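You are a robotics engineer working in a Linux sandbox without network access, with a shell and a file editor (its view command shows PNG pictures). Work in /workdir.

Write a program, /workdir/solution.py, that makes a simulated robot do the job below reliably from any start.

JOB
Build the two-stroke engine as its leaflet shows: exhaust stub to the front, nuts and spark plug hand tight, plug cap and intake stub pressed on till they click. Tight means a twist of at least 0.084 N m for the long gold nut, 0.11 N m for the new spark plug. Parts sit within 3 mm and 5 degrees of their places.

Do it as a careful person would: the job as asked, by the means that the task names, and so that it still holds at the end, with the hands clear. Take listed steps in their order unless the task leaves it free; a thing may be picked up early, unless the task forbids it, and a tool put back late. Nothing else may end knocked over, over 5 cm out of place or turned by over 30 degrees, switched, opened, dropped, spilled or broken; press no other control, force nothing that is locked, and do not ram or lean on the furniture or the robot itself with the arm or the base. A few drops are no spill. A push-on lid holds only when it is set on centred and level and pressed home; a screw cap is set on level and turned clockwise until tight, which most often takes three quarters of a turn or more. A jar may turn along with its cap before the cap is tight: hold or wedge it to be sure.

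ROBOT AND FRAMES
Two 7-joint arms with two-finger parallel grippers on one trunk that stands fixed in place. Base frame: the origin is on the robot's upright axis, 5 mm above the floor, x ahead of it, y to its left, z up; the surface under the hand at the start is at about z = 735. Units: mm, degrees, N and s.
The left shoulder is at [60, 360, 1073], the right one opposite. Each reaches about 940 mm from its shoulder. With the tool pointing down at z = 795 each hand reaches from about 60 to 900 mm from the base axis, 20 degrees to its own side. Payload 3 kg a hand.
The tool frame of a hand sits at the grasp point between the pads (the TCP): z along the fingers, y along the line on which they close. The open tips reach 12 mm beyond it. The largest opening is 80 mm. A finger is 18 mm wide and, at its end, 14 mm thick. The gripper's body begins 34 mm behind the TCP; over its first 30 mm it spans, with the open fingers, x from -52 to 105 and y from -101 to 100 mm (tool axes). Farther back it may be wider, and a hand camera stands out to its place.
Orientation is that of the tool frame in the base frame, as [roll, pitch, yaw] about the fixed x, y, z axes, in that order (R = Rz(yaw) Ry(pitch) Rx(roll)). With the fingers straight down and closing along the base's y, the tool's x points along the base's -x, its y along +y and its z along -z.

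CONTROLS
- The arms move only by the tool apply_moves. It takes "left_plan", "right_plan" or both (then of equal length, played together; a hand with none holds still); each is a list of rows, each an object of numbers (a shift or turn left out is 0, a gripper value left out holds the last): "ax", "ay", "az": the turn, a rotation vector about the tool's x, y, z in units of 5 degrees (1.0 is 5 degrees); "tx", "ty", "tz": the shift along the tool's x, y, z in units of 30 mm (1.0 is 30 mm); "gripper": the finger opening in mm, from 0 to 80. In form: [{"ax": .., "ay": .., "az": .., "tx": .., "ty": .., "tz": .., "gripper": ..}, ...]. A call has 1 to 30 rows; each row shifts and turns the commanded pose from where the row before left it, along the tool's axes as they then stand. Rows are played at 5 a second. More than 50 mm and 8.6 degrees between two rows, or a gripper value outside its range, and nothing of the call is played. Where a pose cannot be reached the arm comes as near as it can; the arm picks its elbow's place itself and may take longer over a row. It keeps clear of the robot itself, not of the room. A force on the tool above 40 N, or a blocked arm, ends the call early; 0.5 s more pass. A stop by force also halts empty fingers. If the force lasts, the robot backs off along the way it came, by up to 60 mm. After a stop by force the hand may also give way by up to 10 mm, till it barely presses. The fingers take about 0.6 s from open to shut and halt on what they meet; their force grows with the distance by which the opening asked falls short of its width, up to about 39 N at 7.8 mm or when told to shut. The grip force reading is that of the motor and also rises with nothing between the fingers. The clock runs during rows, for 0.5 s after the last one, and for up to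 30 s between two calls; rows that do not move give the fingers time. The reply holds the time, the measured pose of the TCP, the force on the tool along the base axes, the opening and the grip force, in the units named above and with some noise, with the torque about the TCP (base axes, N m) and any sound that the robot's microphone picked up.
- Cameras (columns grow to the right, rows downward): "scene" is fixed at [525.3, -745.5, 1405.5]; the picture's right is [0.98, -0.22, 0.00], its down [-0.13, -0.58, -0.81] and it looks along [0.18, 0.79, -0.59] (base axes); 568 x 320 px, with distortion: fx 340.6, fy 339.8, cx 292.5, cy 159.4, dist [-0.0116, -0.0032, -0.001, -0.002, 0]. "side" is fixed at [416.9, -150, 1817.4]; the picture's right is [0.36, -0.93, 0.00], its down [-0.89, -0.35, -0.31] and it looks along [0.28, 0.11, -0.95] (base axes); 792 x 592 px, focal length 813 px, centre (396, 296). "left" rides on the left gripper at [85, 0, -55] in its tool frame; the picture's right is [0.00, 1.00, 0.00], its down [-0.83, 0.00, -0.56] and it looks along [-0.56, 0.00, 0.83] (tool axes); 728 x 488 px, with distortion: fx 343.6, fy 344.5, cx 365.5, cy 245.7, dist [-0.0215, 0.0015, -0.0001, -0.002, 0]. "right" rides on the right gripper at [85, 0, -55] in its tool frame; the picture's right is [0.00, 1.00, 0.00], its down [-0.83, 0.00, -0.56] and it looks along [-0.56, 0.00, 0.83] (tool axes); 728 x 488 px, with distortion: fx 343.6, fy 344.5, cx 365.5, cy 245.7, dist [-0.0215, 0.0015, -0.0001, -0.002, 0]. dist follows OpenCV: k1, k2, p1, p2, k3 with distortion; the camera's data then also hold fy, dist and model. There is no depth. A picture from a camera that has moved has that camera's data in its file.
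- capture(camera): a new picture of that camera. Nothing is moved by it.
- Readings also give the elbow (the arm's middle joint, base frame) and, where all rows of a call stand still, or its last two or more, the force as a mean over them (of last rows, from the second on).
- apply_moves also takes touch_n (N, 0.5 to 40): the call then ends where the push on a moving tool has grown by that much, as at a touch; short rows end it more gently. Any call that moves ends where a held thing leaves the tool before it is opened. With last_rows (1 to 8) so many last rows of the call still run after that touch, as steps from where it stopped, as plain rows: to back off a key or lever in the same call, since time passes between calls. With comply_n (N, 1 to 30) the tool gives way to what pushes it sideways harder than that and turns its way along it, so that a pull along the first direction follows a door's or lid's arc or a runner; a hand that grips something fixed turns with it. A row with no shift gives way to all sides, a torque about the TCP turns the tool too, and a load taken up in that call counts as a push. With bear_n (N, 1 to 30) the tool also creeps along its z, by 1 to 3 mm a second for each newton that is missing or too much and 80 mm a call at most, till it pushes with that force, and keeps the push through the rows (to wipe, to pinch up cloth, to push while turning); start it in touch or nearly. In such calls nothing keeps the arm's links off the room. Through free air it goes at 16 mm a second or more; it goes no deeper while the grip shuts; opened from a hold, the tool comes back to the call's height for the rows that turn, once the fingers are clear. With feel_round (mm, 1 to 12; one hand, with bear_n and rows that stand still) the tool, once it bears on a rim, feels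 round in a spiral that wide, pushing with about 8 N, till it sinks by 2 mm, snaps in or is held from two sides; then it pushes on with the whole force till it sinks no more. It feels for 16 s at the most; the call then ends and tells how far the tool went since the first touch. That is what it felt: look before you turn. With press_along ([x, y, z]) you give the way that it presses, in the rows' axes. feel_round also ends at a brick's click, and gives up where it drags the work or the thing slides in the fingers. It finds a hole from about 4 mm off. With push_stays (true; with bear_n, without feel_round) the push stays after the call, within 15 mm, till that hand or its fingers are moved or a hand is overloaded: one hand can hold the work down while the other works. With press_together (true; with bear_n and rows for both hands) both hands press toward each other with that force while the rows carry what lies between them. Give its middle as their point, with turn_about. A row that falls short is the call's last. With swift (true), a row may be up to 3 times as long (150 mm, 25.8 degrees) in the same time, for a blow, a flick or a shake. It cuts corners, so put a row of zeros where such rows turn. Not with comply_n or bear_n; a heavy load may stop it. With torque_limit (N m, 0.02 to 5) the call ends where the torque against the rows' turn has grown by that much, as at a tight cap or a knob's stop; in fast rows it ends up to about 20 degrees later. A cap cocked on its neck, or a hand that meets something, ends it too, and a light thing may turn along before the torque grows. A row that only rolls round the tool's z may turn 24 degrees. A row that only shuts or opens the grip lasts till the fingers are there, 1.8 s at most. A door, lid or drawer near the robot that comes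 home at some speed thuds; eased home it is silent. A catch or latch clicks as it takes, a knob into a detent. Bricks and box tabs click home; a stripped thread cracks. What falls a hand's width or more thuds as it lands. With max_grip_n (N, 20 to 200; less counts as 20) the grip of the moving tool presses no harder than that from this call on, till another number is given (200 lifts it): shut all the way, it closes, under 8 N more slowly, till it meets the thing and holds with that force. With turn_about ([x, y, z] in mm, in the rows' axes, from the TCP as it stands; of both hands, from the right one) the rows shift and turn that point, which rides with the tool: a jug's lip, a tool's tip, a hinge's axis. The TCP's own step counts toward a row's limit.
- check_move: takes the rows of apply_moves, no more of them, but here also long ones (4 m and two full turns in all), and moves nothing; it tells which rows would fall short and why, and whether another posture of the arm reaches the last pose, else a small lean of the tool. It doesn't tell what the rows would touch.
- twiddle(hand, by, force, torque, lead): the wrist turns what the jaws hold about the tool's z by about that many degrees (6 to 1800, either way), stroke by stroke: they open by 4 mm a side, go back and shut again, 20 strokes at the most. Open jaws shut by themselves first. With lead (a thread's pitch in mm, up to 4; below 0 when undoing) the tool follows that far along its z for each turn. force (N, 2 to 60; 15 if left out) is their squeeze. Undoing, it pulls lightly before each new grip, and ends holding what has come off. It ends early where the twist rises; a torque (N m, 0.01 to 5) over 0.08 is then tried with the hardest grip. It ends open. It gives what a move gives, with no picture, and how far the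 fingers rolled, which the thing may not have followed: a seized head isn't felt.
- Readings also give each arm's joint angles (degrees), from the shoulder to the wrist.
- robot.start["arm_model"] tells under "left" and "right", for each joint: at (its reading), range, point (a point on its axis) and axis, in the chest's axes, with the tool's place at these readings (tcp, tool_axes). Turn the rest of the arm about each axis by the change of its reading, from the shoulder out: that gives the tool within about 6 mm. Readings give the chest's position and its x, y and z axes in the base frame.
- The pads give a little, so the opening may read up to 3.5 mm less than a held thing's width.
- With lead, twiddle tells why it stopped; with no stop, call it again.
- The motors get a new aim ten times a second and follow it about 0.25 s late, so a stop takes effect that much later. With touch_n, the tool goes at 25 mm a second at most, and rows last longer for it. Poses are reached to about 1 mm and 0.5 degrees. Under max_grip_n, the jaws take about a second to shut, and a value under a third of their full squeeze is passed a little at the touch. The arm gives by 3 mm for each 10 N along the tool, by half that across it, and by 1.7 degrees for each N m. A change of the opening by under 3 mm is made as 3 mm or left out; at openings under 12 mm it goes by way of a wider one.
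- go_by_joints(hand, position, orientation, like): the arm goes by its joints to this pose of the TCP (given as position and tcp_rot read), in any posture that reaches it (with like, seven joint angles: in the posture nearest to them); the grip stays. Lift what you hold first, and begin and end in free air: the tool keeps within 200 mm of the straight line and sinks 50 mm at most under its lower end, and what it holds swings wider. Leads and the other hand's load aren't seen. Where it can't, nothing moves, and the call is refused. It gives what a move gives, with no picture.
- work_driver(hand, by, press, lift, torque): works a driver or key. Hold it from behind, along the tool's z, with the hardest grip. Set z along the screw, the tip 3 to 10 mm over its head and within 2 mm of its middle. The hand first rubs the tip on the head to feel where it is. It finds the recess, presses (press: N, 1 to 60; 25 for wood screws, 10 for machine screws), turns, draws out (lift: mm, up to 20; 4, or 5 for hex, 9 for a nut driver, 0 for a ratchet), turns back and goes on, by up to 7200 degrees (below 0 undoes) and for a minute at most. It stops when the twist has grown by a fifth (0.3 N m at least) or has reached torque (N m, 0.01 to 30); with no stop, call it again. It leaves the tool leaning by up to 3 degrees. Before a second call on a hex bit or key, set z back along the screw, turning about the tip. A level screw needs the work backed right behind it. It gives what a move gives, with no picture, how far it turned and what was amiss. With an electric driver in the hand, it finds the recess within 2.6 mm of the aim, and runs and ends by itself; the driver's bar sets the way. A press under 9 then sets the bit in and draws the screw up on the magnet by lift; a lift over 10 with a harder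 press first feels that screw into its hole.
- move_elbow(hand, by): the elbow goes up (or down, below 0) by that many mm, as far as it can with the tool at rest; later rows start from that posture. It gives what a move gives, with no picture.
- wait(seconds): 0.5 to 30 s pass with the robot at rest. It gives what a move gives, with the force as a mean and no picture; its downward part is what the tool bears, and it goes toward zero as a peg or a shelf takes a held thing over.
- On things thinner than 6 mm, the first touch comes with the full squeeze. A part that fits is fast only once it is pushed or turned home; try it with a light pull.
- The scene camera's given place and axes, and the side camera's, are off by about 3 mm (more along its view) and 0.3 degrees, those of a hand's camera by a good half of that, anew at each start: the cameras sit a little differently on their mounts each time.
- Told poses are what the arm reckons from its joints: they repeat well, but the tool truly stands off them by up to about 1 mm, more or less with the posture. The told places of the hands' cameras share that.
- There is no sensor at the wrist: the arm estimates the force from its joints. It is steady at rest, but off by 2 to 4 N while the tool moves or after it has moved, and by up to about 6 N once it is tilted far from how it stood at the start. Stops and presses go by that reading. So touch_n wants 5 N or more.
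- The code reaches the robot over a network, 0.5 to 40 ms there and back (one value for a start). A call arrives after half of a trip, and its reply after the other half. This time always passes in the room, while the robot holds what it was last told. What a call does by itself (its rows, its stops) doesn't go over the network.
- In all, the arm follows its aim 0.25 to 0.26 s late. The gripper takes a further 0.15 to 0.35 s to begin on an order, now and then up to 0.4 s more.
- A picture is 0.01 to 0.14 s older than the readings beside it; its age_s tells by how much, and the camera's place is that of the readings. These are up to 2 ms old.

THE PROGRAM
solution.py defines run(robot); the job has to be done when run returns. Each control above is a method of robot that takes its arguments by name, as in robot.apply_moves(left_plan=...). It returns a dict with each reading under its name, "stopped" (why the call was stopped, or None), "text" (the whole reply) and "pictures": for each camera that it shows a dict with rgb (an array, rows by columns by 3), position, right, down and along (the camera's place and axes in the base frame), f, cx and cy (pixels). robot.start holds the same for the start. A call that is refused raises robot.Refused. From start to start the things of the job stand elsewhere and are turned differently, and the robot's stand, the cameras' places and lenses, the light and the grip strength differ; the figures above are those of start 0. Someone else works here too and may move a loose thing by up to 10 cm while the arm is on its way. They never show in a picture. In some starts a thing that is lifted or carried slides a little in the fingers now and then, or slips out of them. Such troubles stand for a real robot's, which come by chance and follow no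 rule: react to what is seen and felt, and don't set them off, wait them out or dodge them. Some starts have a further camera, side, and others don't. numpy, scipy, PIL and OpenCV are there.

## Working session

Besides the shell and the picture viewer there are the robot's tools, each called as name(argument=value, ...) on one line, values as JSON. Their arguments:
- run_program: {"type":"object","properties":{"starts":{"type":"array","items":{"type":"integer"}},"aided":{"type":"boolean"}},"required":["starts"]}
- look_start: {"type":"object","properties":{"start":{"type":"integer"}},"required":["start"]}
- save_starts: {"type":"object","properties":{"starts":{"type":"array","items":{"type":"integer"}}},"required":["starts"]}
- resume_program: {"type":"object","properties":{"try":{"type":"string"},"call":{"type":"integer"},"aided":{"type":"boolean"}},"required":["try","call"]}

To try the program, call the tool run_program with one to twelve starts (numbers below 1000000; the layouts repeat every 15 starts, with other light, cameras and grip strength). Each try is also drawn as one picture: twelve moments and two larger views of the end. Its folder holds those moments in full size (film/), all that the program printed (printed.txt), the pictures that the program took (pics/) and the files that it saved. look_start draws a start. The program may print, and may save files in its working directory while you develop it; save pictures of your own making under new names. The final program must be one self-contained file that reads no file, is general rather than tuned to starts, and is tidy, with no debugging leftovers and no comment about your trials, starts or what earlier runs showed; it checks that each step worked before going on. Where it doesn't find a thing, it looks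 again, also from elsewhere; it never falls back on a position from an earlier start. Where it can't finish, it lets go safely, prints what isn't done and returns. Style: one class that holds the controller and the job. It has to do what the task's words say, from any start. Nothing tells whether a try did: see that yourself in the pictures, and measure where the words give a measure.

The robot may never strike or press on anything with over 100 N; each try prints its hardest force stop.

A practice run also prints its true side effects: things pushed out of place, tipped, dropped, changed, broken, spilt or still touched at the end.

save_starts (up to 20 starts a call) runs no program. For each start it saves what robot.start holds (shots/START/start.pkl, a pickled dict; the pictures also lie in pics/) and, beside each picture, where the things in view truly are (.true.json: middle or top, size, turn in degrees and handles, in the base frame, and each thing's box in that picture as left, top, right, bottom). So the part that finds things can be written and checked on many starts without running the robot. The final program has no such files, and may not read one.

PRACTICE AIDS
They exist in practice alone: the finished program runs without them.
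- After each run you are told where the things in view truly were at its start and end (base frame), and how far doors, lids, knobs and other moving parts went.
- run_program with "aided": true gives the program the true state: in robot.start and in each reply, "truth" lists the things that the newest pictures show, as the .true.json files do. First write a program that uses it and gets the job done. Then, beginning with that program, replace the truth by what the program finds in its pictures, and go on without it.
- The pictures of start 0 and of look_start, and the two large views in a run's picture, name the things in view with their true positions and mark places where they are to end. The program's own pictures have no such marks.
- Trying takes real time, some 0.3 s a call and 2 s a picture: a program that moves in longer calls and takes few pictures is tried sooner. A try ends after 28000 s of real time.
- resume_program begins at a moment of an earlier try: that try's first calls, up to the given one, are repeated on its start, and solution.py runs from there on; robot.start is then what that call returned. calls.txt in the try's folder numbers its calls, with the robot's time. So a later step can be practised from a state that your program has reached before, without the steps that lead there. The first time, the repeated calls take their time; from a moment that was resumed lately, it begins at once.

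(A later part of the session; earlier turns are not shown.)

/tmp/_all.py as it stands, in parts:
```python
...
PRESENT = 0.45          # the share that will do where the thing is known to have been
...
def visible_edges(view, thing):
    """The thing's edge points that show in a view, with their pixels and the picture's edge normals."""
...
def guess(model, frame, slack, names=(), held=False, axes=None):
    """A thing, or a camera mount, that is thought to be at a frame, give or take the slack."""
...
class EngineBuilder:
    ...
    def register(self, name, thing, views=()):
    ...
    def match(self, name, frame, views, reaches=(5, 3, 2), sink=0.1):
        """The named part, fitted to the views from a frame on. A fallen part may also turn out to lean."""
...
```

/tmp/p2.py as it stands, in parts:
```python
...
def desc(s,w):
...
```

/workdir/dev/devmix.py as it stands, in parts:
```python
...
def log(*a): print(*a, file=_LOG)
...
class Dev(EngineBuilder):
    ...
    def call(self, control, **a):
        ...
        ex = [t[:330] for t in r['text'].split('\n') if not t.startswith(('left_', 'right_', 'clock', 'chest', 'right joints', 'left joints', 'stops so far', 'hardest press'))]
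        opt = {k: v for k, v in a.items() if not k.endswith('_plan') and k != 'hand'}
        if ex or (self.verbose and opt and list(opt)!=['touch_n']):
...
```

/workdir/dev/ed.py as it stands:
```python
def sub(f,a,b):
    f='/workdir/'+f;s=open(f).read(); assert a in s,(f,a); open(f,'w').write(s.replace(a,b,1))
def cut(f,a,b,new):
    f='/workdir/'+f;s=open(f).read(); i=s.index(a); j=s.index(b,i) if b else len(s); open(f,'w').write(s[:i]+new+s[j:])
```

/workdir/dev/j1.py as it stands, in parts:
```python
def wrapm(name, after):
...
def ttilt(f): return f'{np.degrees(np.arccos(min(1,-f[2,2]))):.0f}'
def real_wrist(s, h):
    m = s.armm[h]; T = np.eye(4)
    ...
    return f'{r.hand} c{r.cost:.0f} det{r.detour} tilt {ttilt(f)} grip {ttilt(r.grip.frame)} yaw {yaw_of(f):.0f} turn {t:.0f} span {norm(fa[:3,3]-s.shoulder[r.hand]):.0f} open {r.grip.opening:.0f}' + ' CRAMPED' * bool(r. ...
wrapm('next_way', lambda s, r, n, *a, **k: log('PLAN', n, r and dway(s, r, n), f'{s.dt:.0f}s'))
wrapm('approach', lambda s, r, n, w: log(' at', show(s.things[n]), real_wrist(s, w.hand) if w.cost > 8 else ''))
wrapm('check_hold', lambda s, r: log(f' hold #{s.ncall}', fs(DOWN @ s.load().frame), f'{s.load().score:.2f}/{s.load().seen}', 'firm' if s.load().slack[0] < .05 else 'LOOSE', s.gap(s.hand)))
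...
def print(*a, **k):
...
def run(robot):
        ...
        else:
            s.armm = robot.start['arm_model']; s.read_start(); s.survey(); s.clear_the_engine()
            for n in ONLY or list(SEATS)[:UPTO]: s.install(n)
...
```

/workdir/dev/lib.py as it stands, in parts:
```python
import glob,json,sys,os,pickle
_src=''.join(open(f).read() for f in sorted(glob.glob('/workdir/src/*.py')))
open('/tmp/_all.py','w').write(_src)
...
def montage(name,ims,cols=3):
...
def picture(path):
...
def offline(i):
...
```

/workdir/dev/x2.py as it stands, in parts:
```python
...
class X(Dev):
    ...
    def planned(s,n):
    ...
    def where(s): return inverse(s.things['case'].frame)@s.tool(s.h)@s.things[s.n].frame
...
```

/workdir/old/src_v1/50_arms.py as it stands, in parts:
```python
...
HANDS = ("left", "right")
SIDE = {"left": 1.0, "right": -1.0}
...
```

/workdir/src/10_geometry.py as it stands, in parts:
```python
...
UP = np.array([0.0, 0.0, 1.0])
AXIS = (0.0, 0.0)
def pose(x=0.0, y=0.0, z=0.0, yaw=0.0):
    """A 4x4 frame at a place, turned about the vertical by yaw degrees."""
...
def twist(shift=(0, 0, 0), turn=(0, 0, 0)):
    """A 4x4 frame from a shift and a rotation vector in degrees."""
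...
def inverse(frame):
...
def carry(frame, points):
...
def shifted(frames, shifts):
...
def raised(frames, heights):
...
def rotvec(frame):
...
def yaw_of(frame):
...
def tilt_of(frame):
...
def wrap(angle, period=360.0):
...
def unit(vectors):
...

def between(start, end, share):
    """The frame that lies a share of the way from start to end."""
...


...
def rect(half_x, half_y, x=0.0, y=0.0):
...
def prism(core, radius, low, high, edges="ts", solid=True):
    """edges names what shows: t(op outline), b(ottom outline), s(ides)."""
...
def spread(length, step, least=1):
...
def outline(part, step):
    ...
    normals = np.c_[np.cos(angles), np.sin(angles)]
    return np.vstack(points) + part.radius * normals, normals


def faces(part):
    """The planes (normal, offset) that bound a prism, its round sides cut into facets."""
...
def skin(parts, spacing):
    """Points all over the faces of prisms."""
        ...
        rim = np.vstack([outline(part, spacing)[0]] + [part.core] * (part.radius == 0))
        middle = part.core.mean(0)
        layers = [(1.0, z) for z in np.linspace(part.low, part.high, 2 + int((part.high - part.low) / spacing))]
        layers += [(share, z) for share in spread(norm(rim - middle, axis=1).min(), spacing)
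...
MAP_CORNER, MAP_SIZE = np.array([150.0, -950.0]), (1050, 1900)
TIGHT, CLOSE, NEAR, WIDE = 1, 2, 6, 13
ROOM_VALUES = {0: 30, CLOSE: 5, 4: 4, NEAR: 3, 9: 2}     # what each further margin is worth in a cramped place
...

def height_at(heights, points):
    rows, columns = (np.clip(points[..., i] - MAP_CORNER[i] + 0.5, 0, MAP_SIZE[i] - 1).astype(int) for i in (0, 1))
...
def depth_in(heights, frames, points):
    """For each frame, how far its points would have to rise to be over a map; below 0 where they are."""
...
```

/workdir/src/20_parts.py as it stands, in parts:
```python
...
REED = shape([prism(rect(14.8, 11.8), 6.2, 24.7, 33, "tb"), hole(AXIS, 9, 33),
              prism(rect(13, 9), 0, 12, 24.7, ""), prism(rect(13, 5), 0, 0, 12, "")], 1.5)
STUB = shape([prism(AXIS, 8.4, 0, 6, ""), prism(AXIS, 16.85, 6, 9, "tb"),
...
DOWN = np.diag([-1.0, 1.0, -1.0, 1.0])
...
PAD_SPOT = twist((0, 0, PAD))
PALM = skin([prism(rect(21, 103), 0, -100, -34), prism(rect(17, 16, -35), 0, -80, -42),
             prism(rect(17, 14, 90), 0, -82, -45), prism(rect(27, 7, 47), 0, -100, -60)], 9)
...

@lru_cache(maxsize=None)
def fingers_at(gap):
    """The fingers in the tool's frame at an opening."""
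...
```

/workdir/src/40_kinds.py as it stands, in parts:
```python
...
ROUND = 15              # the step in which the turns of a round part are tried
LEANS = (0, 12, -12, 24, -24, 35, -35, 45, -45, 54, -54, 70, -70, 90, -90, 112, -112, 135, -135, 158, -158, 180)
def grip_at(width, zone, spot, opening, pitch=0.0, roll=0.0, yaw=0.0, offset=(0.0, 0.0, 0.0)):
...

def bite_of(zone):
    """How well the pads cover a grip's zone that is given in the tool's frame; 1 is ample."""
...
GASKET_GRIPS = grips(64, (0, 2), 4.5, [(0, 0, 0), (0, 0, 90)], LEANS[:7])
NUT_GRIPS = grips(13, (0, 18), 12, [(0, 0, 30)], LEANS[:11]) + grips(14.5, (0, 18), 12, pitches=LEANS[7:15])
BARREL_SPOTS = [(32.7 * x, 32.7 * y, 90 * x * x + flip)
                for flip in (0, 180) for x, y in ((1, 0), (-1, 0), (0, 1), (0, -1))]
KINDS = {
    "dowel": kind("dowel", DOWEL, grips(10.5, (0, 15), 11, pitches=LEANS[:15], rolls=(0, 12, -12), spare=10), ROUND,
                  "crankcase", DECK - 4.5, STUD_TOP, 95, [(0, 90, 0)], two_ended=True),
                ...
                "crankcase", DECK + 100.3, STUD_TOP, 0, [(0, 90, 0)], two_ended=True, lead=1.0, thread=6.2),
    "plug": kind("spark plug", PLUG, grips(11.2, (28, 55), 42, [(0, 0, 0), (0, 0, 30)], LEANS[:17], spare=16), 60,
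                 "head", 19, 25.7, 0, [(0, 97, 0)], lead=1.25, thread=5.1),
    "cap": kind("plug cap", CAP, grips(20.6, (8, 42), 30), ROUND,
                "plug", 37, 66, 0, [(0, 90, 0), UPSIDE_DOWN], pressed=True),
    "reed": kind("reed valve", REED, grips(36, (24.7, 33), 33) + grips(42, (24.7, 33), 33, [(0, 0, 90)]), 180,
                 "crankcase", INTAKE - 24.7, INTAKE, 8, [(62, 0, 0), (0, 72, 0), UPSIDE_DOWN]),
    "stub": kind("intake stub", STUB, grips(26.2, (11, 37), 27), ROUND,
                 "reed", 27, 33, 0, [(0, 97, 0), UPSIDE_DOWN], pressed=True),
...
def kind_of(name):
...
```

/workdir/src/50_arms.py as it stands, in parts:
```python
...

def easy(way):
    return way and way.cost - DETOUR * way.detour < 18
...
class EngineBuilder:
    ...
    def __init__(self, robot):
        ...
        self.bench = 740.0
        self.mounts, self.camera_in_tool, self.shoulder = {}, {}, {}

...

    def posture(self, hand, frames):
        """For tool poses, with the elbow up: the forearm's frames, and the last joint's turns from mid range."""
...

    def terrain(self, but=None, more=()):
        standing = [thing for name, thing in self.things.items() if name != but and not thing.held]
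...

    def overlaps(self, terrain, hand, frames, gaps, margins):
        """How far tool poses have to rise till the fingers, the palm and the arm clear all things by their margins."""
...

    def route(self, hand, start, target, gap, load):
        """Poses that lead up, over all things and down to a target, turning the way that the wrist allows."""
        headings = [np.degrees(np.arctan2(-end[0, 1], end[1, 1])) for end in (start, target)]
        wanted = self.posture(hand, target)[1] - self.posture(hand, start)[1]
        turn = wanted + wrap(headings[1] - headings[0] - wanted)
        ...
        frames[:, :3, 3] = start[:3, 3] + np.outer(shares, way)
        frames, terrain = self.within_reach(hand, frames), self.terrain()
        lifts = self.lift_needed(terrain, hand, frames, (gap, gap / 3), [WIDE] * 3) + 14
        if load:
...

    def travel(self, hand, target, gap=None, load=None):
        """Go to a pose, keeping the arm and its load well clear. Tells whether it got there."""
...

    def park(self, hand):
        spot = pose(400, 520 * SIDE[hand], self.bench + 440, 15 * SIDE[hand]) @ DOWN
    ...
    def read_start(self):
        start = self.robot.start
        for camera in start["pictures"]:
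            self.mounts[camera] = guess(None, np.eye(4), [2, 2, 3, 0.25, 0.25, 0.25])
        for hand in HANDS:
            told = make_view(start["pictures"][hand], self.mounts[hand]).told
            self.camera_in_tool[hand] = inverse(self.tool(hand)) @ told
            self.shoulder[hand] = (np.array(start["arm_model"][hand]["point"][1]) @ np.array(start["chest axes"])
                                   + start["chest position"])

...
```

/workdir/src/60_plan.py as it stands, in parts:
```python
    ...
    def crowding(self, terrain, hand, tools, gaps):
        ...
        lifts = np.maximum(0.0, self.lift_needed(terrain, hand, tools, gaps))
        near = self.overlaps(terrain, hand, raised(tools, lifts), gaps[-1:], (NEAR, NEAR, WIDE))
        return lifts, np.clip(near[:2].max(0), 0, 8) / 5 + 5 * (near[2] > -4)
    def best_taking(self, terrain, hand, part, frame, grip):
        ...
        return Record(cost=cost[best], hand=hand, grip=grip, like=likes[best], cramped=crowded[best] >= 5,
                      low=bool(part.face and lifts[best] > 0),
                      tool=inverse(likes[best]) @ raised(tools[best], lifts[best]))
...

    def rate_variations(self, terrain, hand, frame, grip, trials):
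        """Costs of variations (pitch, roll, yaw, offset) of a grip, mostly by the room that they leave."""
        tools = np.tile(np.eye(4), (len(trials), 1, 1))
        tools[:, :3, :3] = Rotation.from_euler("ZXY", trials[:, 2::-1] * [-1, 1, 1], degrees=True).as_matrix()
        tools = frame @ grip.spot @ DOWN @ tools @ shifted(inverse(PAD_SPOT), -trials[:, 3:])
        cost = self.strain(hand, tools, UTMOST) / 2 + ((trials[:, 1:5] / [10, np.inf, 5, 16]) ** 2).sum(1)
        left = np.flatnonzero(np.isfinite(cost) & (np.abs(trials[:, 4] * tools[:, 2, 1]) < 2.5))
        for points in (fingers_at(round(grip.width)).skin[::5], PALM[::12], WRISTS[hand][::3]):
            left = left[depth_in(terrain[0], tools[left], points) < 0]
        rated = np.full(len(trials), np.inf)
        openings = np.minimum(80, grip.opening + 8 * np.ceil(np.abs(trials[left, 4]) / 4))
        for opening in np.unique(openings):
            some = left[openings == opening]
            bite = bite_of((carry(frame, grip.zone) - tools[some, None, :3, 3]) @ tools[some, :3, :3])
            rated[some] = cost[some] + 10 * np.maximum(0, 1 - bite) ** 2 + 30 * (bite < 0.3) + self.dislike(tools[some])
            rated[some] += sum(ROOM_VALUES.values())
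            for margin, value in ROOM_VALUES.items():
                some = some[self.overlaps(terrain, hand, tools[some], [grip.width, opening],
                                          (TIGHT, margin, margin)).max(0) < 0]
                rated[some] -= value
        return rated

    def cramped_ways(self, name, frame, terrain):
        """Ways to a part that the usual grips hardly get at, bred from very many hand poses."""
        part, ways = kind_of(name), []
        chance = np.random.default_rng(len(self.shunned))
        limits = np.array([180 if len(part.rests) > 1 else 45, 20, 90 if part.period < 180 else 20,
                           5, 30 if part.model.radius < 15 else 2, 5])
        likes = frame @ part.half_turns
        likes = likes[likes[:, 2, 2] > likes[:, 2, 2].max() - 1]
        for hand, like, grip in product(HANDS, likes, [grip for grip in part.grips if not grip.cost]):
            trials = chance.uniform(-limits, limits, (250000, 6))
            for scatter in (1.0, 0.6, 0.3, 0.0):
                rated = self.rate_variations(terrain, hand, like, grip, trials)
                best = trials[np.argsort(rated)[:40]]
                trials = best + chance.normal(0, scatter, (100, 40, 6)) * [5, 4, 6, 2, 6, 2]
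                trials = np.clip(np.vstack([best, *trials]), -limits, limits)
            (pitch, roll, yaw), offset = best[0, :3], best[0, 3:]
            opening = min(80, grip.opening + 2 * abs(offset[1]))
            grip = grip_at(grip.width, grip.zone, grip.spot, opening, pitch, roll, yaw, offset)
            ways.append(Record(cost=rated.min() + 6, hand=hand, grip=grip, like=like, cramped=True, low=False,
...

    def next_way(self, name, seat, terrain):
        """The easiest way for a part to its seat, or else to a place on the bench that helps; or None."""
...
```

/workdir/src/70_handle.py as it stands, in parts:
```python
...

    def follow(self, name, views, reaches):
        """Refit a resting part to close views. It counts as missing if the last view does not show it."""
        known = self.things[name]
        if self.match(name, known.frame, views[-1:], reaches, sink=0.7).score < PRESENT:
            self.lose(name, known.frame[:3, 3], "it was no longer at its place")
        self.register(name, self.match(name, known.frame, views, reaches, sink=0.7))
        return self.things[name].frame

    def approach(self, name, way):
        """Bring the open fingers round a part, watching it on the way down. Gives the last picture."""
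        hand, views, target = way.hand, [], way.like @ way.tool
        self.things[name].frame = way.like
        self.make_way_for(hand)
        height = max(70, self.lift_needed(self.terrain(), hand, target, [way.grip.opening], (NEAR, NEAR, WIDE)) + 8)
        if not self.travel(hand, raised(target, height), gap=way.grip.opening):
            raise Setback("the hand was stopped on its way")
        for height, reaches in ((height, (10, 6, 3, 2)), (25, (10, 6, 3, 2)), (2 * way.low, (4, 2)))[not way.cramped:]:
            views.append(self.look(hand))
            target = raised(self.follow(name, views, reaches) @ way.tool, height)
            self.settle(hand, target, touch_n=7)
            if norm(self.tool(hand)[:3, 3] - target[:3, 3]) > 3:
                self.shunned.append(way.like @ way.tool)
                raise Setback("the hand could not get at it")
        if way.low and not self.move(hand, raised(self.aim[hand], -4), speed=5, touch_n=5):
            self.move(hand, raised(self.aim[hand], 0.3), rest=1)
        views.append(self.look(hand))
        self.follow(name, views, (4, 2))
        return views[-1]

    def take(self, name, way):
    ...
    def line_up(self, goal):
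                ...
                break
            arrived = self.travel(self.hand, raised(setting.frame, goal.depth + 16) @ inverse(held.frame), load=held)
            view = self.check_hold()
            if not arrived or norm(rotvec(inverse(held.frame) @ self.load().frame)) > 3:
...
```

```bash
cd /workdir; cp -r src old/src_a; cat > /tmp/ed1.py <<'E'
import sys,re,glob;sys.path.insert(0,'/workdir/dev')
from ed import *
cut('src/10_geometry.py','        middle = part.core.mean(0)\n','    return np.vstack(points)\n\n\ndef shape','''        grid = rim.min(0) + list(product(*(size * spread(size, spacing) for size in np.ptp(rim, axis=0))))
        sides = faces(part)[:-2]
        inside = grid[(grid @ sides[:, :2].T < sides[:, 3]).all(1)]
        layers = [(rim, z) for z in np.linspace(part.low, part.high, 2 + int((part.high - part.low) / spacing))]
        layers += [(inside, part.low), (inside, part.high)]
        points += [np.c_[layer, np.full(len(layer), z)] for layer, z in layers]
''')
cut('src/10_geometry.py','TIGHT, CLOSE, NEAR, WIDE =','def height_at','''TIGHT, CLOSE, NEAR, WIDE, FAR = 1, 2, 6, 13, 60
ROOM_VALUES = {0: 30, CLOSE: 5, 4: 4, NEAR: 3, 9: 2, WIDE: 1}   # what each further margin is worth in a cramped place
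LEAST, ROOMY, AMPLE = (TIGHT, CLOSE, NEAR), (NEAR, NEAR, WIDE), (WIDE, WIDE, FAR)   # for the fingers, palm and arm


def terrain_of(things, bench):
    """A function that gives the map of things on the bench for a margin."""
    blocks = [carry(thing.frame, points) for thing in things for points in thing.model.skins]
    heights = np.full(MAP_SIZE, bench, np.float32)
    for block in sorted(blocks, key=lambda points: points[:, 2].max()):
        cells = np.round(block[:, :2] - MAP_CORNER).astype(np.int32)
        cv2.fillConvexPoly(heights, cv2.convexHull(cells[:, ::-1].copy()), float(block[:, 2].max()))

    @lru_cache(maxsize=None)
    def grown(margin):
        square = round(0.42 * margin)
        return cv2.dilate(cv2.dilate(heights, np.ones((2 * square + 1,) * 2)),
                          cv2.getStructuringElement(cv2.MORPH_CROSS, (3, 3)), iterations=margin - square)

    return grown


''')
cut('src/20_parts.py','PALM = skin(','@lru_cache','''
# Points that lie so deep under the hand's and the arm's surface that no stud can pass between them unnoticed.
PALM_DEPTH, ARM_DEPTH = 3, 7
PALM = skin([prism(rect(18, 100), 0, -100, -37), prism([(10, 0), (0, 75), (-10, 0), (0, -75)], 18, -100, -78),
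             prism(rect(14, 13, -35), 0, -77, -45), prism(rect(14, 11, 90), 0, -79, -48),
             prism(rect(28, 4, 47), 0, -97, -63)], 9)
FLANGES = {hand: skin([prism([(18, 0), (0, 72), (-18, 0)] * np.array(side), 20, -147, -110)], 14)
           for hand, side in SIDE.items()}
WRIST = skin([prism(AXIS, 38, -76, 100), prism([(0, -17), (0, 17), (-108, 25), (-108, 20)], 20, -44, 44)], 14)
FOREARM = skin([prism([(0, 0), (-110, 0)], 46, 30, 100), prism([(0, 0), (-110, 0)], 35, 100, 124),
                prism([(-90, 0), (-150, 0)], 47, -15, 100), prism([(-190, 0), (-330, 0)], 48, -48, 75)], 14)


''')
cut('src/50_arms.py','    def posture(','    def terrain(','''    def posture(self, hand, frames, swing=0.0):
        """The arm at tool poses: with its elbow up, or with the wrist swung on round the tool by so many degrees."""
        axis, across, side = frames[..., :3, 2], frames[..., :3, 0], SIDE[hand]
        flange = frames[..., :3, 3] - 207 * axis - self.shoulder[hand]

        def triangle(outward):
            wrist = flange - 88 * outward
            span = np.maximum(norm(wrist, axis=-1, keepdims=True), 100.0)
            corner = np.arccos(np.minimum(1.0, (span ** 2 + 392.8 ** 2 - 326.6 ** 2) / (785.6 * span)))
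            return unit(wrist), unit(np.cross(UP, wrist)), span, corner + np.radians(12.1)

        def frame_of(*columns):
            frame = np.array(frames)
            frame[..., :3, :] = np.stack(columns, -1)
            return shifted(frame, self.shoulder[hand])

        outward = unit(flange * [1, 1, 0])
        for _ in range(3):
            line, aside, span, corner = triangle(outward)
            hinge = np.cross(line * np.cos(corner) + np.cross(aside, line) * np.sin(corner), axis)
            outward = unit(np.cross(axis, hinge * np.sign(dot(hinge, aside)) + 0.1 * aside))
        turn = np.degrees(np.arctan2(dot(np.cross(outward, across), axis), -dot(outward, across)))[..., 0]
        angle = np.radians(swing)[..., None]
        outward = outward * np.cos(angle) + np.cross(axis, outward) * np.sin(angle)
        (line, aside, span, corner), hinge = triangle(outward), np.cross(outward, axis)
        down = unit(np.cross(hinge, line))
        skew = np.clip(-dot(hinge, line) / dot(hinge, np.cross(line, down)) / np.tan(corner), -1, 1)
        sag = np.cross(line, down) * skew - down * np.sign(down[..., 2:]) * np.sqrt(1 - skew ** 2)
        along = line * np.cos(corner) + sag * np.sin(corner)
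        return Record(wrist=frame_of(outward, -side * hinge, axis, flange),
                      forearm=frame_of(along, np.cross(along, hinge), -side * hinge, line * span),
                      span=span[..., 0], swivel=np.maximum(np.abs(dot(sag, aside)), skew ** 4)[..., 0],
                      bend=np.degrees(np.arctan2(dot(along, outward), dot(along, axis)))[..., 0],
                      sideways=dot(axis, aside)[..., 0], turn=wrap(turn + 45 * side) + swing)

    def strain(self, hand, frames, limits=USUAL, swing=0.0):
        """How awkward tool poses are for an arm; infinite where they are out of reach."""
        arm = self.posture(hand, frames, swing)
        cost = ((np.maximum(0.0, arm.span - 640) / 45) ** 2 + ((arm.turn - 35 * SIDE[hand]) / 110) ** 2
                + 2 * arm.sideways ** 2 + 6 * arm.swivel ** 2)
        fine = ((arm.span > 250) & (arm.span < limits.reach) & (arm.swivel < 0.65) & (np.abs(arm.bend - 90) < 78)
                & (np.maximum(np.abs(arm.turn), np.abs(arm.turn - swing)) < limits.turn)
                & (frames[..., 2, 2] < -np.cos(np.radians(limits.tilt))))
        return np.where(fine, cost, np.inf)

    def within_reach(self, hand, frames):
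        """The poses, drawn toward the shoulder as far as the arm needs."""
        for _ in range(4):
            wrist = self.posture(hand, frames).forearm[..., :3, 3] - self.shoulder[hand]
            excess = np.maximum(0.0, norm(wrist, axis=-1, keepdims=True) - UTMOST.reach)
            frames = shifted(frames, -unit(wrist * [1, 1, 0]) * excess)
        return frames

    def set_posture(self, hand, target, swing, tolerance):
        """With the tool at rest, give the arm the posture from which it comes to a target as planned."""
        model, reading = self.models[hand], self.reading
        joints = np.array(reading[hand + "_joint angles"], float)
        here = arm_at(model, joints)[0]
        there = here @ inverse(self.tool(hand)) @ target
        joints = joints_for(model, joints, there)
        last = np.mean(model["range"][6]) + SIDE[hand] * self.posture(hand, target, swing).turn
        wanted = joints_for(model, joints, there, last)
        if tolerance < abs(last - joints[6]) < 120:
            with suppress(self.robot.Refused):
                self.call("go_by_joints", hand=hand, position=reading[hand + "_position"],
                          orientation=reading[hand + "_tcp_rot"], like=joints_for(model, wanted, here).tolist())
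            self.aim[hand] = self.tool(hand)

''')
sub('src/50_arms.py','''        wanted = joints_for(model, joints, there, last)
        if tolerance < abs(last - joints[6]) < 120:
            with suppress(self.robot.Refused):
                self.call("go_by_joints", hand=hand, position=reading[hand + "_position"],
                          orientation=reading[hand + "_tcp_rot"], like=joints_for(model, wanted, here).tolist())
''','''        if tolerance < abs(last - joints[6]) < 120:
            joints = joints_for(model, joints_for(model, joints, there, last), here)
            with suppress(self.robot.Refused):
                self.call("go_by_joints", hand=hand, position=reading[hand + "_position"],
                          orientation=reading[hand + "_tcp_rot"], like=joints.tolist())
''')
cut('src/50_arms.py','    def overlaps(','    def route(','''    def overlaps(self, terrain, hand, frames, gaps, margins, swing=0.0):
        """How far tool poses have to rise till the fingers, the palm and the arm clear all things by their margins."""
        fingers, palm, arm = map(terrain, np.add(margins, (0, PALM_DEPTH, ARM_DEPTH)).tolist())
        posture = self.posture(hand, frames, swing)
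        links = (frames, FLANGES[hand]), (posture.wrist, WRIST), (posture.forearm, FOREARM)
        return np.array([np.max([depth_in(fingers, frames, fingers_at(round(gap)).skin) for gap in gaps], 0) + 0.7,
                         depth_in(palm, frames, PALM) + PALM_DEPTH + 2.5,
                         np.max([depth_in(arm, *link) for link in links], 0) + ARM_DEPTH + min(margins[2], NEAR)])

    def lift_needed(self, terrain, hand, frames, gaps, margins=LEAST, swing=0.0):
        return self.overlaps(terrain, hand, frames, gaps, margins, swing).max(0)

''')
sub('src/50_arms.py','self.posture(hand, target)[1] - self.posture(hand, start)[1]','self.posture(hand, target).turn - self.posture(hand, start).turn')
cut('src/50_arms.py','    def travel(','    def park(','''    def travel(self, hand, target, gap=None, load=None, descent=0.0, swing=0.0):
        """Go to a pose, keeping the arm and its load well clear, ready for a descent. Tells whether it got there."""
        start = self.aim[hand] = self.tool(hand)
        terrain, bottom = self.terrain(), raised(target, -descent)
        route = self.route(terrain, hand, start, target, max(gap or 0.0, self.gap(hand)), load)
        if route[0][2, 3] > start[2, 3] + 5 and not self.move(hand, route[0], speed=150):
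            return False
        self.set_posture(hand, self.tool(hand), 0.0, 12)
        if not self.move(hand, *route, gap=gap):
            return False
        close = self.overlaps(terrain, hand, bottom, [0], AMPLE, swing)[2] > -15
        self.set_posture(hand, bottom, swing, 1.5 if close else 20)
        self.aim[hand] = self.tool(hand)
        return self.move(hand, route[-1], target, speed=100, rest=1)

''')
sub('src/50_arms.py','def route(self, hand, start','def route(self, terrain, hand, start')
sub('src/50_arms.py','frames, terrain = self.within_reach(hand, frames), self.terrain()','frames = self.within_reach(hand, frames)')
sub('src/50_arms.py','self.mounts, self.camera_in_tool, self.shoulder = {}, {}, {}','self.mounts, self.camera_in_tool, self.models, self.shoulder = {}, {}, {}, {}')
sub('src/50_arms.py','''        for camera in start["pictures"]:
            self.mounts[camera] = guess(None, np.eye(4), [2, 2, 3, 0.25, 0.25, 0.25])
        for hand in HANDS:
''','''        for hand in HANDS:
            self.mounts[hand] = guess(None, np.eye(4), [2, 2, 3, 0.25, 0.25, 0.25])
''')
sub('src/50_arms.py','''            self.shoulder[hand] = (np.array(start["arm_model"][hand]["point"][1]) @ np.array(start["chest axes"])
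                                   + start["chest position"])''','''            self.models[hand] = start["arm_model"][hand]
            self.shoulder[hand] = np.dot(self.models[hand]["point"][1], start["chest axes"]) + start["chest position"]''')
sub('src/50_arms.py','def easy(way):','''def arm_at(model, joints):
    """The tool's frame at joint angles, and how it shifts and turns for a degree of each joint."""
    frame, points, axes = np.eye(4), [], []
    for point, axis, angle in zip(np.array(model["point"]), np.array(model["axis"]), joints - model["at"]):
        points.append(carry(frame, point))
        axes.append(frame[:3, :3] @ axis)
        frame = frame @ twist(point, axis * angle) @ twist(-point)
    frame = frame @ twist(model["tcp"], rotvec(np.transpose(model["tool_axes"])))
    return frame, np.c_[np.radians(np.cross(axes, frame[:3, 3] - points)), axes].T


def joints_for(model, joints, target, last=None):
    """The joint angles that an arm comes to as its tool goes to a target; the last one may be given."""
    for _ in range(60):
        frame, rates = arm_at(model, joints)
        miss = np.r_[target[:3, 3] - frame[:3, 3], rotvec(target @ inverse(frame))]
        if last is not None:
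            rates, miss = np.vstack([rates, np.eye(7)[6]]), np.r_[miss, last - joints[6]]
        step = np.linalg.lstsq(rates, miss)[0]
        joints = joints + step / max(1.0, np.abs(step).max() / 3)
    return joints


def easy(way):''')
sub('src/10_geometry.py','def between(','''def dot(these, those):
    return (these * those).sum(-1, keepdims=True)


def between(''')
for f in glob.glob('/workdir/src/*.py'):
    s=open(f).read()
    s=re.sub(r'terrain\[(\w+)\]',r'terrain(\1)',s);s=re.sub(r'(self\.terrain\([^()]*\))\[0\]',r'\1(0)',s)
    s=s.replace('[WIDE] * 3','AMPLE')
    if '10_' not in f: s=s.replace('(NEAR, NEAR, WIDE)','ROOMY')
    open(f,'w').write(s)
# planning
sub('src/60_plan.py','low=bool(part.face and lifts[best] > 0),','low=bool(part.face and lifts[best] > 0), swing=0.0,')
cut('src/60_plan.py','    def rate_variations(','    def next_way(','''    def rate_variations(self, terrain, hand, frame, grip, trials):
        """Costs of variations (pitch, roll, yaw, offset, swing) of a grip, mostly by the room that they leave."""
        tools, aside, swings = np.tile(np.eye(4), (len(trials), 1, 1)), trials[:, 4], trials[:, 6]
        tools[:, :3, :3] = Rotation.from_euler("ZXY", trials[:, 2::-1] * [-1, 1, 1], degrees=True).as_matrix()
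        tools = frame @ grip.spot @ DOWN @ tools @ shifted(inverse(PAD_SPOT), -trials[:, 3:6])
        left = np.flatnonzero((tools[:, 2, 2] < -0.3) & (np.abs(aside * tools[:, 2, 1]) < 2.5))
        for points in (PALM[::60], fingers_at(round(grip.width)).skin[::5], PALM[::13]):
            left = left[depth_in(terrain(0), tools[left], points) < 0]
        cost, rated = np.full((2, len(trials)), np.inf)
        cost[left] = self.strain(hand, tools[left], UTMOST, swings[left]) / 2
        cost += (trials[:, 1] / 10) ** 2 + (trials[:, 3] / 5) ** 2 + (aside / 12) ** 2
        left = np.flatnonzero(np.isfinite(cost))[:6000]
        openings = np.minimum(80, grip.opening + 8 * np.ceil(np.abs(aside[left]) / 4))
        for opening in np.unique(openings):
            some = left[openings == opening]
            bite = bite_of((carry(frame, grip.zone) - tools[some, None, :3, 3]) @ tools[some, :3, :3])
            rated[some] = cost[some] + 10 * np.maximum(0, 1 - bite) ** 2 + 30 * (bite < 0.3) + self.dislike(tools[some])
            rated[some] += sum(ROOM_VALUES.values())
            for margin, value in ROOM_VALUES.items():
                some = some[self.lift_needed(terrain, hand, tools[some], [grip.width, opening],
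                                             (TIGHT, margin, margin), swings[some]) < 0]
                rated[some] -= value
        return rated

    def cramped_ways(self, name, frame, terrain):
        """Ways to a part that the usual grips hardly get at, bred from very many hand poses."""
        part, ways = kind_of(name), []
        chance = np.random.default_rng(len(self.shunned))
        likes = frame @ part.half_turns
        likes = likes[likes[:, 2, 2] > likes[:, 2, 2].max() - 1]
        for hand, like, grip in product(HANDS, likes, [grip for grip in part.grips if not grip.cost]):
            turnable = part.period < 180 and grip.spot[2, 2] > 0.9
            limits = np.array([180 if len(part.rests) > 1 else 45, 20 if part.slides_down else 8, 90 if turnable else 4,
                               6, 30 if part.two_ended and turnable else 2, 5, 60])
            trials = chance.uniform(-limits, limits, (250000, 7))
            for scatter in (1.0, 0.7, 0.5, 0.3, 0.0):
                rated = self.rate_variations(terrain, hand, like, grip, trials)
                best = trials[np.argsort(rated)[:40]]
                trials = best + chance.normal(0, scatter, (50, 40, 7)) * [5, 4, 6, 2, 6, 2, 8]
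                trials = np.clip(np.vstack([best, *trials]), -limits, limits)
            pitch, roll, yaw, *offset, swing = best[0]
            opening = min(80, grip.opening + 2 * abs(offset[1]))
            grip = grip_at(grip.width, grip.zone, grip.spot, opening, pitch, roll, yaw, offset)
            ways.append(Record(cost=rated.min() + 5, hand=hand, grip=grip, like=like, cramped=True, low=False,
                               swing=swing, tool=grip.taking))
        return [way for way in ways if way.cost < 40]

''')
# grips by the ends, reed shape
sub('src/40_kinds.py','def bite_of(','''def end_grips(length, radius):
    """Grips of a lying part by its two ends."""
    zone = np.linspace((-radius, 0, length / 2), (radius, 0, length / 2), 21)
    spot = pose(0, 0, length / 2, 90) @ twist(turn=(90, 0, 0))
    return [grip_at(length, zone, spot, length + 10, pitch) for pitch in (0, 20, -20)]


def bite_of(''')
sub('src/40_kinds.py','NUT_GRIPS = grips(13, (0, 18), 12, [(0, 0, 30)], LEANS[:11]) + grips(14.5, (0, 18), 12, pitches=LEANS[7:15])\n','''DOWEL_GRIPS = grips(10.5, (0, 15), 11, pitches=LEANS[:15], rolls=(0, 12, -12), spare=10) + end_grips(15, 5.3)
NUT_GRIPS = (grips(13, (0, 18), 12, [(0, 0, 30)], LEANS[:11]) + grips(14.5, (0, 18), 12, pitches=LEANS[7:15])
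             + end_grips(18, 6.5))
PLUG_GRIPS = grips(11.2, (28, 55), 42, [(0, 0, 0), (0, 0, 30)], LEANS[:17], spare=16) + end_grips(65, 3)
''')
sub('src/40_kinds.py','grips(10.5, (0, 15), 11, pitches=LEANS[:15], rolls=(0, 12, -12), spare=10), ROUND','DOWEL_GRIPS, ROUND')
sub('src/40_kinds.py','grips(11.2, (28, 55), 42, [(0, 0, 0), (0, 0, 30)], LEANS[:17], spare=16), 60','PLUG_GRIPS, 60')
sub('src/40_kinds.py','grips(20.6, (8, 42), 30)','grips(20.6, (8, 42), 30) + end_grips(45.5, 8)')
sub('src/40_kinds.py','grips(26.2, (11, 37), 27)','grips(26.2, (11, 37), 27) + end_grips(37, 8)')
sub('src/40_kinds.py','(62, 0, 0)','(56, 0, 0)')
sub('src/20_parts.py','prism(rect(13, 9), 0, 12, 24.7, ""), prism(rect(13, 5), 0, 0, 12, "")]','prism(rect(13, 8.5), 0, 11, 24.7, ""), prism(rect(13, 1.4), 0, 0, 11, "")]')
# handling
cut('src/70_handle.py','    def follow(','        if way.low and','''    def follow(self, name, views, reaches):
        """Refit a resting part to close views. It counts as missing if the last view should show it but does not."""
        known = self.things[name]
        if len(visible_edges(views[-1], known)[0]) > len(known.model.points) / 4:
            if self.match(name, known.frame, views[-1:], reaches, sink=0.7).score < PRESENT:
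                self.lose(name, known.frame[:3, 3], "it was no longer at its place")
            self.register(name, self.match(name, known.frame, views, reaches, sink=0.7))
        return self.things[name].frame

    def approach(self, name, way):
        """Bring the open fingers round a part, watching it on the way down. Gives the last picture."""
        hand, views, target, opening = way.hand, [], way.like @ way.tool, way.grip.opening
        self.things[name].frame = way.like
        self.make_way_for(hand)
        height = max(70, self.lift_needed(self.terrain(), hand, target, [opening], ROOMY, way.swing) + 8)
        if not self.travel(hand, raised(target, height), gap=opening, descent=height, swing=way.swing):
            raise Setback("the hand was stopped on its way")
        terrain = self.terrain(but=name)
        for height, reaches in ((height, (10, 6, 3, 2)), (25, (10, 6, 3, 2)), (2 * way.low, (4, 2)))[not way.cramped:]:
            views.append(self.look(hand))
            target = self.follow(name, views, reaches) @ way.tool
            if self.lift_needed(terrain, hand, target, [opening - 2], (0, -2, 0), way.swing) > 3:
                raise Setback("it was not quite where it had been seen")
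            target = raised(target, height)
            self.settle(hand, target, touch_n=7)
            if norm(self.tool(hand)[:3, 3] - target[:3, 3]) > 3:
                self.shunned.append(way.like @ way.tool)
                raise Setback("the hand could not get at it")
''')
sub('src/70_handle.py','''            arrived = self.travel(self.hand, raised(setting.frame, goal.depth + 16) @ inverse(held.frame), load=held)
''','''            arrived = self.travel(self.hand, raised(setting.frame, goal.depth + 16) @ inverse(held.frame), load=held,
                                  descent=goal.depth + 16 - setting.drop)
''')
# dev
cut('dev/j1.py','def real_wrist','wrapm(\'next_way\'','''def real_wrist(s, w):
    return f"turn err {SIDE[w.hand] * (s.reading[w.hand + '_joint angles'][6] + 45) - s.posture(w.hand, s.tool(w.hand), w.swing).turn:.1f}"
def dway(s, r, n):
    f = r.like @ r.tool; a = s.posture(r.hand, f, r.swing)
    return f'{r.hand} c{r.cost:.0f} det{r.detour} tilt {ttilt(f)} grip {ttilt(r.grip.frame)} w{r.grip.width} yaw {yaw_of(f):.0f} turn {a.turn:.0f} span {a.span:.0f} open {r.grip.opening:.0f}' + f' CRAMPED swing {r.swing:.0f}' * bool(r.cramped)
''')
sub('dev/j1.py',"real_wrist(s, w.hand)","real_wrist(s, w)");sub('dev/j1.py',"s.armm = robot.start['arm_model']; ","")
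sub('dev/devmix.py',"and k != 'hand'}","and k not in ('hand', 'position', 'orientation', 'like')}\n        if control == 'go_by_joints': log(f'  #{self.ncall} joints {h}', np.round(a['like']), np.round(np.array(r[h + '_joint angles']) - a['like']))")
E
python3 /tmp/ed1.py; cp /tmp/p2.py dev/p2.py; cd dev; python3 - <<'E'
from ed import *
cut('dev/p2.py','def desc','class F','''def desc(s,w):
    f=w.like@w.tool;a=s.posture(w.hand,f,w.swing);T=s.terrain(s.cur)
    m=[max([m for m in range(14) if s.overlaps(T,w.hand,f,[w.grip.opening],(1,m,m),w.swing)[k]<0.01],default=-1) for k in (1,2)]
    d=inverse(w.grip.frame)@w.grip.taking
    return f'{w.hand[0].upper()} c{w.cost:.0f} tilt{180-tilt_of(f):.0f} m{m} turn{a.turn:.0f} swing{w.swing:.0f} swivel{a.swivel:.2f} bend{a.bend:.0f} span{a.span:.0f} w{w.grip.width} open{w.grip.opening:.0f} roll{np.degrees(f[2,1]):.0f} bite{bite_of(carry(inverse(w.tool),w.grip.zone)):.1f}'
''')
E
cd ..; cat > /tmp/e3.py <<'E'
exec(open('/workdir/dev/lib.py').read())
for run,i,ck,h in (('018',10,30,'right'),('019',3,39,'right'),('020',0,34,'left')):
    s=offline(i);s.__dict__.update(pickle.load(open(f'/workdir/runs/017_start{i}/ck{ck}.pkl','rb')));m=s.armm[h];prev=None
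    for tag,r in pickle.load(open(f'/workdir/runs/{run}_start{i}/out.pkl','rb')):
        s.reading=r;q=np.array(r[h+'_joint angles']);f=s.tool(h);sw=SIDE[h]*(q[6]+45)-s.posture(h,f).turn;a=s.posture(h,f,sw)
        F,J=arm_at(m,q)
        if tag in('start','down','elbow -30'): print(tag,'swing %.1f bend %.1f/%.1f swivel %.2f'%(sw,a.bend,q[5],a.swivel),'along err %.1f'%np.degrees(np.arccos(abs(J[3:,4]@a.forearm[:3,0])/norm(J[3:,4]))),s.overlaps(s.terrain('reed'),h,f,[52],(0,0,0),sw), joints_for(m,prev,F)-q if tag=='down' else '')
        prev=q
E
export OMP_NUM_THREADS=1; python3 /tmp/e3.py; (python3 dev/p2.py 0 3 > /tmp/o1 2>&1 &  python3 dev/p2.py 10 11 > /tmp/o2 2>&1; wait; cat /tmp/o1 /tmp/o2)
```

```text
start swing -16.9 bend 14.0/13.7 swivel 0.66 along err 0.3 [ -97.84 -109.09   -6.74] 
elbow -30 swing -21.9 bend 22.4/21.5 swivel 0.97 along err 1.0 [-129.75 -139.84  -36.49] 
down swing -5.9 bend 7.1/7.0 swivel 0.15 along err 0.1 [-119.35 -129.44  -26.09] [ 0.13 -0.02 -0.18  0.05  0.34 -0.07 -0.2 ]
start swing 6.4 bend 14.7/14.6 swivel 0.13 along err 0.1 [-99.15 -87.9   -5.26] 
elbow -30 swing 34.8 bend 20.7/20.6 swivel 0.46 along err 0.0 [-128.99 -117.98  -27.48] 
down swing 10.4 bend 15.9/15.8 swivel 0.17 along err 0.1 [-118.95 -107.9   -10.84] [ 0.02  0.   -0.02  0.    0.04 -0.   -0.03]
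start swing 11.1 bend 47.5/47.4 swivel 0.43 along err 0.1 [-27.23 -15.45   4.05] 
elbow -30 swing 18.6 bend 51.8/51.7 swivel 0.66 along err 0.2 [-55.74 -43.94 -24.26] 
down swing 7.4 bend 47.8/47.7 swivel 0.30 along err 0.1 [-45.54 -33.74 -15.55] [-0.02  0.01  0.04 -0.   -0.05  0.    0.02]
Traceback (most recent call last):
  File "/workdir/dev/p2.py", line 26, in <module>
    s.clear_the_engine()
    ~~~~~~~~~~~~~~~~~~^^
  File "/tmp/_all.py", line 1609, in clear_the_engine
    self.persist(self.fetch, name, tries=3)
    ~~~~~~~~~~~~^^^^^^^^^^^^^^^^^^^^^^^^^^^
  File "/workdir/dev/p2.py", line 21, in persist
    try: step(n)
         ~~~~^^^
  File "/tmp/_all.py", line 1614, in fetch
    self.bring(name)
    ~~~~~~~~~~^^^^^^
  File "/tmp/_all.py", line 1542, in bring
    way = self.next_way(name, seat, self.terrain(but=name))
  File "/tmp/_all.py", line 1285, in next_way
    cramped = self.cramped_ways(name, frame, terrain) if cramped is None else cramped
              ~~~~~~~~~~~~~~~~~^^^^^^^^^^^^^^^^^^^^^^
  File "/tmp/_all.py", line 1263, in cramped_ways
    6, 30 if part.two_ended and turnable else 2, 5, 60])
             ^^^^^^^^^^^^^^
AttributeError: 'types.SimpleNamespace' object has no attribute 'two_ended'
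Traceback (most recent call last):
  File "/workdir/dev/p2.py", line 26, in <module>
    s.clear_the_engine()
    ~~~~~~~~~~~~~~~~~~^^
  File "/tmp/_all.py", line 1609, in clear_the_engine
    self.persist(self.fetch, name, tries=3)
    ~~~~~~~~~~~~^^^^^^^^^^^^^^^^^^^^^^^^^^^
  File "/workdir/dev/p2.py", line 21, in persist
    try: step(n)
         ~~~~^^^
  File "/tmp/_all.py", line 1614, in fetch
    self.bring(name)
    ~~~~~~~~~~^^^^^^
  File "/tmp/_all.py", line 1542, in bring
    way = self.next_way(name, seat, self.terrain(but=name))
  File "/tmp/_all.py", line 1285, in next_way
    cramped = self.cramped_ways(name, frame, terrain) if cramped is None else cramped
              ~~~~~~~~~~~~~~~~~^^^^^^^^^^^^^^^^^^^^^^
  File "/tmp/_all.py", line 1263, in cramped_ways
    6, 30 if part.two_ended and turnable else 2, 5, 60])
             ^^^^^^^^^^^^^^
AttributeError: 'types.SimpleNamespace' object has no attribute 'two_ended'
```

```bash
cd /workdir; python3 - <<'E'
import sys;sys.path.insert(0,'dev')
from ed import *
sub('src/60_plan.py','30 if part.two_ended and turnable','30 if part.model.radius < 15 and turnable')
sub('src/20_parts.py','[(18, 0), (0, 72), (-18, 0)]','[(22, 0), (5, 72), (-5, 72), (-22, 0)]')
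sub('src/20_parts.py','35, 100, 124','39, 100, 124')
E
export OMP_NUM_THREADS=1; python3 /tmp/e3.py | grep start; (python3 dev/p2.py 0 3 1 2 5 > /tmp/o1 2>&1 &  python3 dev/p2.py 10 11 14 7 9 12 4 > /tmp/o2 2>&1; wait; cat /tmp/o1 /tmp/o2)
```

```text
start swing -16.9 bend 14.0/13.7 swivel 0.66 along err 0.3 [ -97.84 -109.09   -3.25] 
start swing 6.4 bend 14.7/14.6 swivel 0.13 along err 0.1 [-99.15 -87.9    1.69] 
start swing 11.1 bend 47.5/47.4 swivel 0.43 along err 0.1 [-27.23 -15.45   4.05] 
0:
    [reed no hand can get at it]
    dowel 1 L c10 tilt35 m[10, 13] turn128 swing0 swivel0.26 bend22 span626 w10.5 open20 roll-0 bite1.0 11s
    dowel 2 R c17 tilt12 m[9, 9] turn-47 swing2 swivel0.09 bend67 span709 w10.5 open36 roll9 bite0.6 18s dowel 2->bench tilt 0 | 22s
3:
    reed R c13 tilt30 m[13, 13] turn66 swing-9 swivel0.16 bend22 span659 w42 open57 roll-5 bite1.0 13s reed->bench tilt 0
    dowel 1 R c20 tilt29 m[11, 10] turn95 swing-3 swivel0.20 bend74 span714 w10.5 open21 roll-12 bite0.5 18s dowel 1->bench tilt 0
    [copper no hand can get at it] | 58s
1:
    cap R c8 tilt12 m[13, 13] turn-51 swing0 swivel0.00 bend40 span681 w20.6 open33 roll-0 bite1.5 10s cap->bench tilt 0
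    dowel 2 R c15 tilt41 m[13, 13] turn121 swing3 swivel0.09 bend13 span716 w10.5 open23 roll-1 bite0.9 15s dowel 2->bench tilt 0 | 18s
2:
    dowel 1 L c18 tilt35 m[9, 13] turn98 swing2 swivel0.18 bend72 span715 w10.5 open29 roll-8 bite0.6 6s dowel 1->bench tilt 0 | 10s
5:
    dowel 1 L c16 tilt27 m[11, 11] turn-89 swing-28 swivel0.62 bend31 span664 w10.5 open35 roll-1 bite0.9 6s dowel 1->bench tilt 0
    dowel 2 L c15 tilt13 m[9, 11] turn79 swing-0 swivel0.01 bend75 span715 w10.5 open22 roll-0 bite0.9 12s dowel 2->bench tilt 0
    reed R c9 tilt0 m[13, 13] turn-52 swing0 swivel0.00 bend36 span571 w42 open54 roll0 bite0.7 16s reed->bench tilt 0
    reed R c9 tilt0 m[13, 13] turn-36 swing0 swivel0.00 bend42 span611 w42 open54 roll0 bite0.7 16s reed->bench tilt 0
    reed R c9 tilt0 m[13, 13] turn-36 swing0 swivel0.00 bend42 span611 w42 open54 roll0 bite0.7 17s reed->bench tilt 0
    reed R c9 tilt0 m[13, 13] turn-36 swing0 swivel0.00 bend42 span611 w42 open54 roll0 bite0.7 17s reed->bench tilt 0
    reed R c9 tilt0 m[13, 13] turn-36 swing0 swivel0.00 bend42 span611 w42 open54 roll0 bite0.7 18s reed->bench tilt 0
    [reed it could not be brought to its seat] | 18s
10:
    reed R c17 tilt35 m[13, 9] turn101 swing-21 swivel0.65 bend29 span713 w36 open52 roll-8 bite1.0 9s reed->bench tilt 0
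    dowel 1 L c14 tilt43 m[13, 13] turn112 swing3 swivel0.28 bend65 span709 w10.5 open22 roll-3 bite0.9 15s dowel 1->bench tilt 0
    [dowel 2 no hand can get at it] | 31s
11:
    [dowel 1 no hand can get at it]
    [dowel 2 no hand can get at it] | 25s
14:
    dowel 2 L c26 tilt1 m[6, 13] turn-114 swing-21 swivel0.30 bend33 span536 w10.5 open28 roll-1 bite1.1 13s dowel 2->bench tilt 90
    dowel 2 R c14 tilt45 m[6, 13] turn-37 swing0 swivel0.00 bend77 span568 w10.5 open20 roll0 bite0.5 14s
    reed L c9 tilt45 m[5, 13] turn16 swing0 swivel0.05 bend61 span512 w36 open48 roll0 bite1.0 17s | 18s
7:
    head L c11 tilt35 m[13, 13] turn30 swing0 swivel0.00 bend85 span675 w34 open44 roll-0 bite1.3 0s head->bench tilt 0
    reed L c12 tilt24 m[13, 13] turn64 swing0 swivel0.00 bend81 span698 w36 open48 roll-0 bite0.8 5s reed->bench tilt 0 | 6s
9:
    reed L c9 tilt12 m[13, 13] turn75 swing0 swivel0.02 bend19 span531 w42 open54 roll-0 bite0.7 4s reed->bench tilt 0 | 5s
12:
    reed L c12 tilt24 m[13, 13] turn67 swing0 swivel0.01 bend81 span696 w36 open48 roll0 bite0.8 1s reed->bench tilt 0 | 5s
4: | 5s
```

```bash
cd /workdir; cat > /tmp/m1.py <<'E'
exec(open('/workdir/dev/lib.py').read())
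ims=[]
for i in (0,3,10,11):
    s=offline(i);s.things,s.mounts,s.bench=pickle.load(open(f'/workdir/dev/world{i}.pkl','rb'))
    H=s.terrain()(0)-s.bench;im=cv2.applyColorMap(np.uint8(np.sqrt(np.clip(H,0,280)/280)*255),cv2.COLORMAP_TURBO)
    c=s.things['crankcase'].frame;P=lambda p:(int(p[1]+950),int(p[0]-150))
    for n in ('dowel 1','dowel 2','reed','copper'):
        p=s.things[n].frame[:3,3];cv2.circle(im,P(p),12,(255,255,255),1);print(i,n,p.round(),carry(inverse(c),p).round(),carry(inverse(pose(*s.things['leaflet'].frame[:3,3],yaw_of(s.things['leaflet'].frame))),p).round()[:2],[round(norm((p-s.shoulder[h])[:2])) for h in HANDS])
    for h in HANDS: cv2.line(im,P(s.shoulder[h]),P(c[:3,3]),(128,128,128),1)
    y=int(c[1,3]+950);ims.append(im[250:950,y-380:y+380][::-1,::-1])
montage('a',[cv2.resize(m,None,fx=.8,fy=.8,interpolation=cv2.INTER_AREA) for m in ims],2)
E
python3 /tmp/m1.py
```

```text
0 dowel 1 [782. 155. 735.] [-94. 127.  -0.] [-182.  -71.] [751, 887]
0 dowel 2 [763. -50. 735.] [106.  76.   0.] [  16. -129.] [814, 768]
0 reed [804.  37. 735.] [ 26. 130.  -0.] [-62. -72.] [811, 843]
0 copper [698. 380. 751.] [-329.   79.   16.] [-419. -112.] [638, 977]
3 dowel 1 [751. -30. 747.] [-8. 87.  0.] [ -39. -135.] [794, 766]
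3 dowel 2 [537. -33. 748.] [  24. -125.    0.] [  -1. -346.] [618, 579]
3 reed [ 830. -116.  747.] [ 66. 176.  -0.] [ 32. -44.] [905, 808]
3 copper [922. 260. 763.] [-319.  215.   15.] [-354.  -16.] [868, 1062]
10 dowel 1 [789.  66. 746.] [-13.  89.   0.] [  36. -128.] [786, 844]
10 dowel 2 [851.  38. 746.] [ 28. 144.  -0.] [ 77. -73.] [854, 885]
10 reed [868. -22. 746.] [ 90. 148.  -0.] [139. -69.] [894, 876]
10 copper [689. 363. 762.] [-324.   55.   16.] [-275. -163.] [629, 959]
11 dowel 1 [ 712. -135.  754.] [-49.  20.   8.] [  60. -172.] [818, 690]
11 dowel 2 [ 827. -194.  746.] [-20. 146.  -0.] [ 81. -45.] [946, 785]
11 reed [ 773. -463.  746.] [254. 158.   0.] [354. -16.] [1088, 720]
11 copper [845. 117. 761.] [-326.   89.   15.] [-221. -121.] [822, 919]
```

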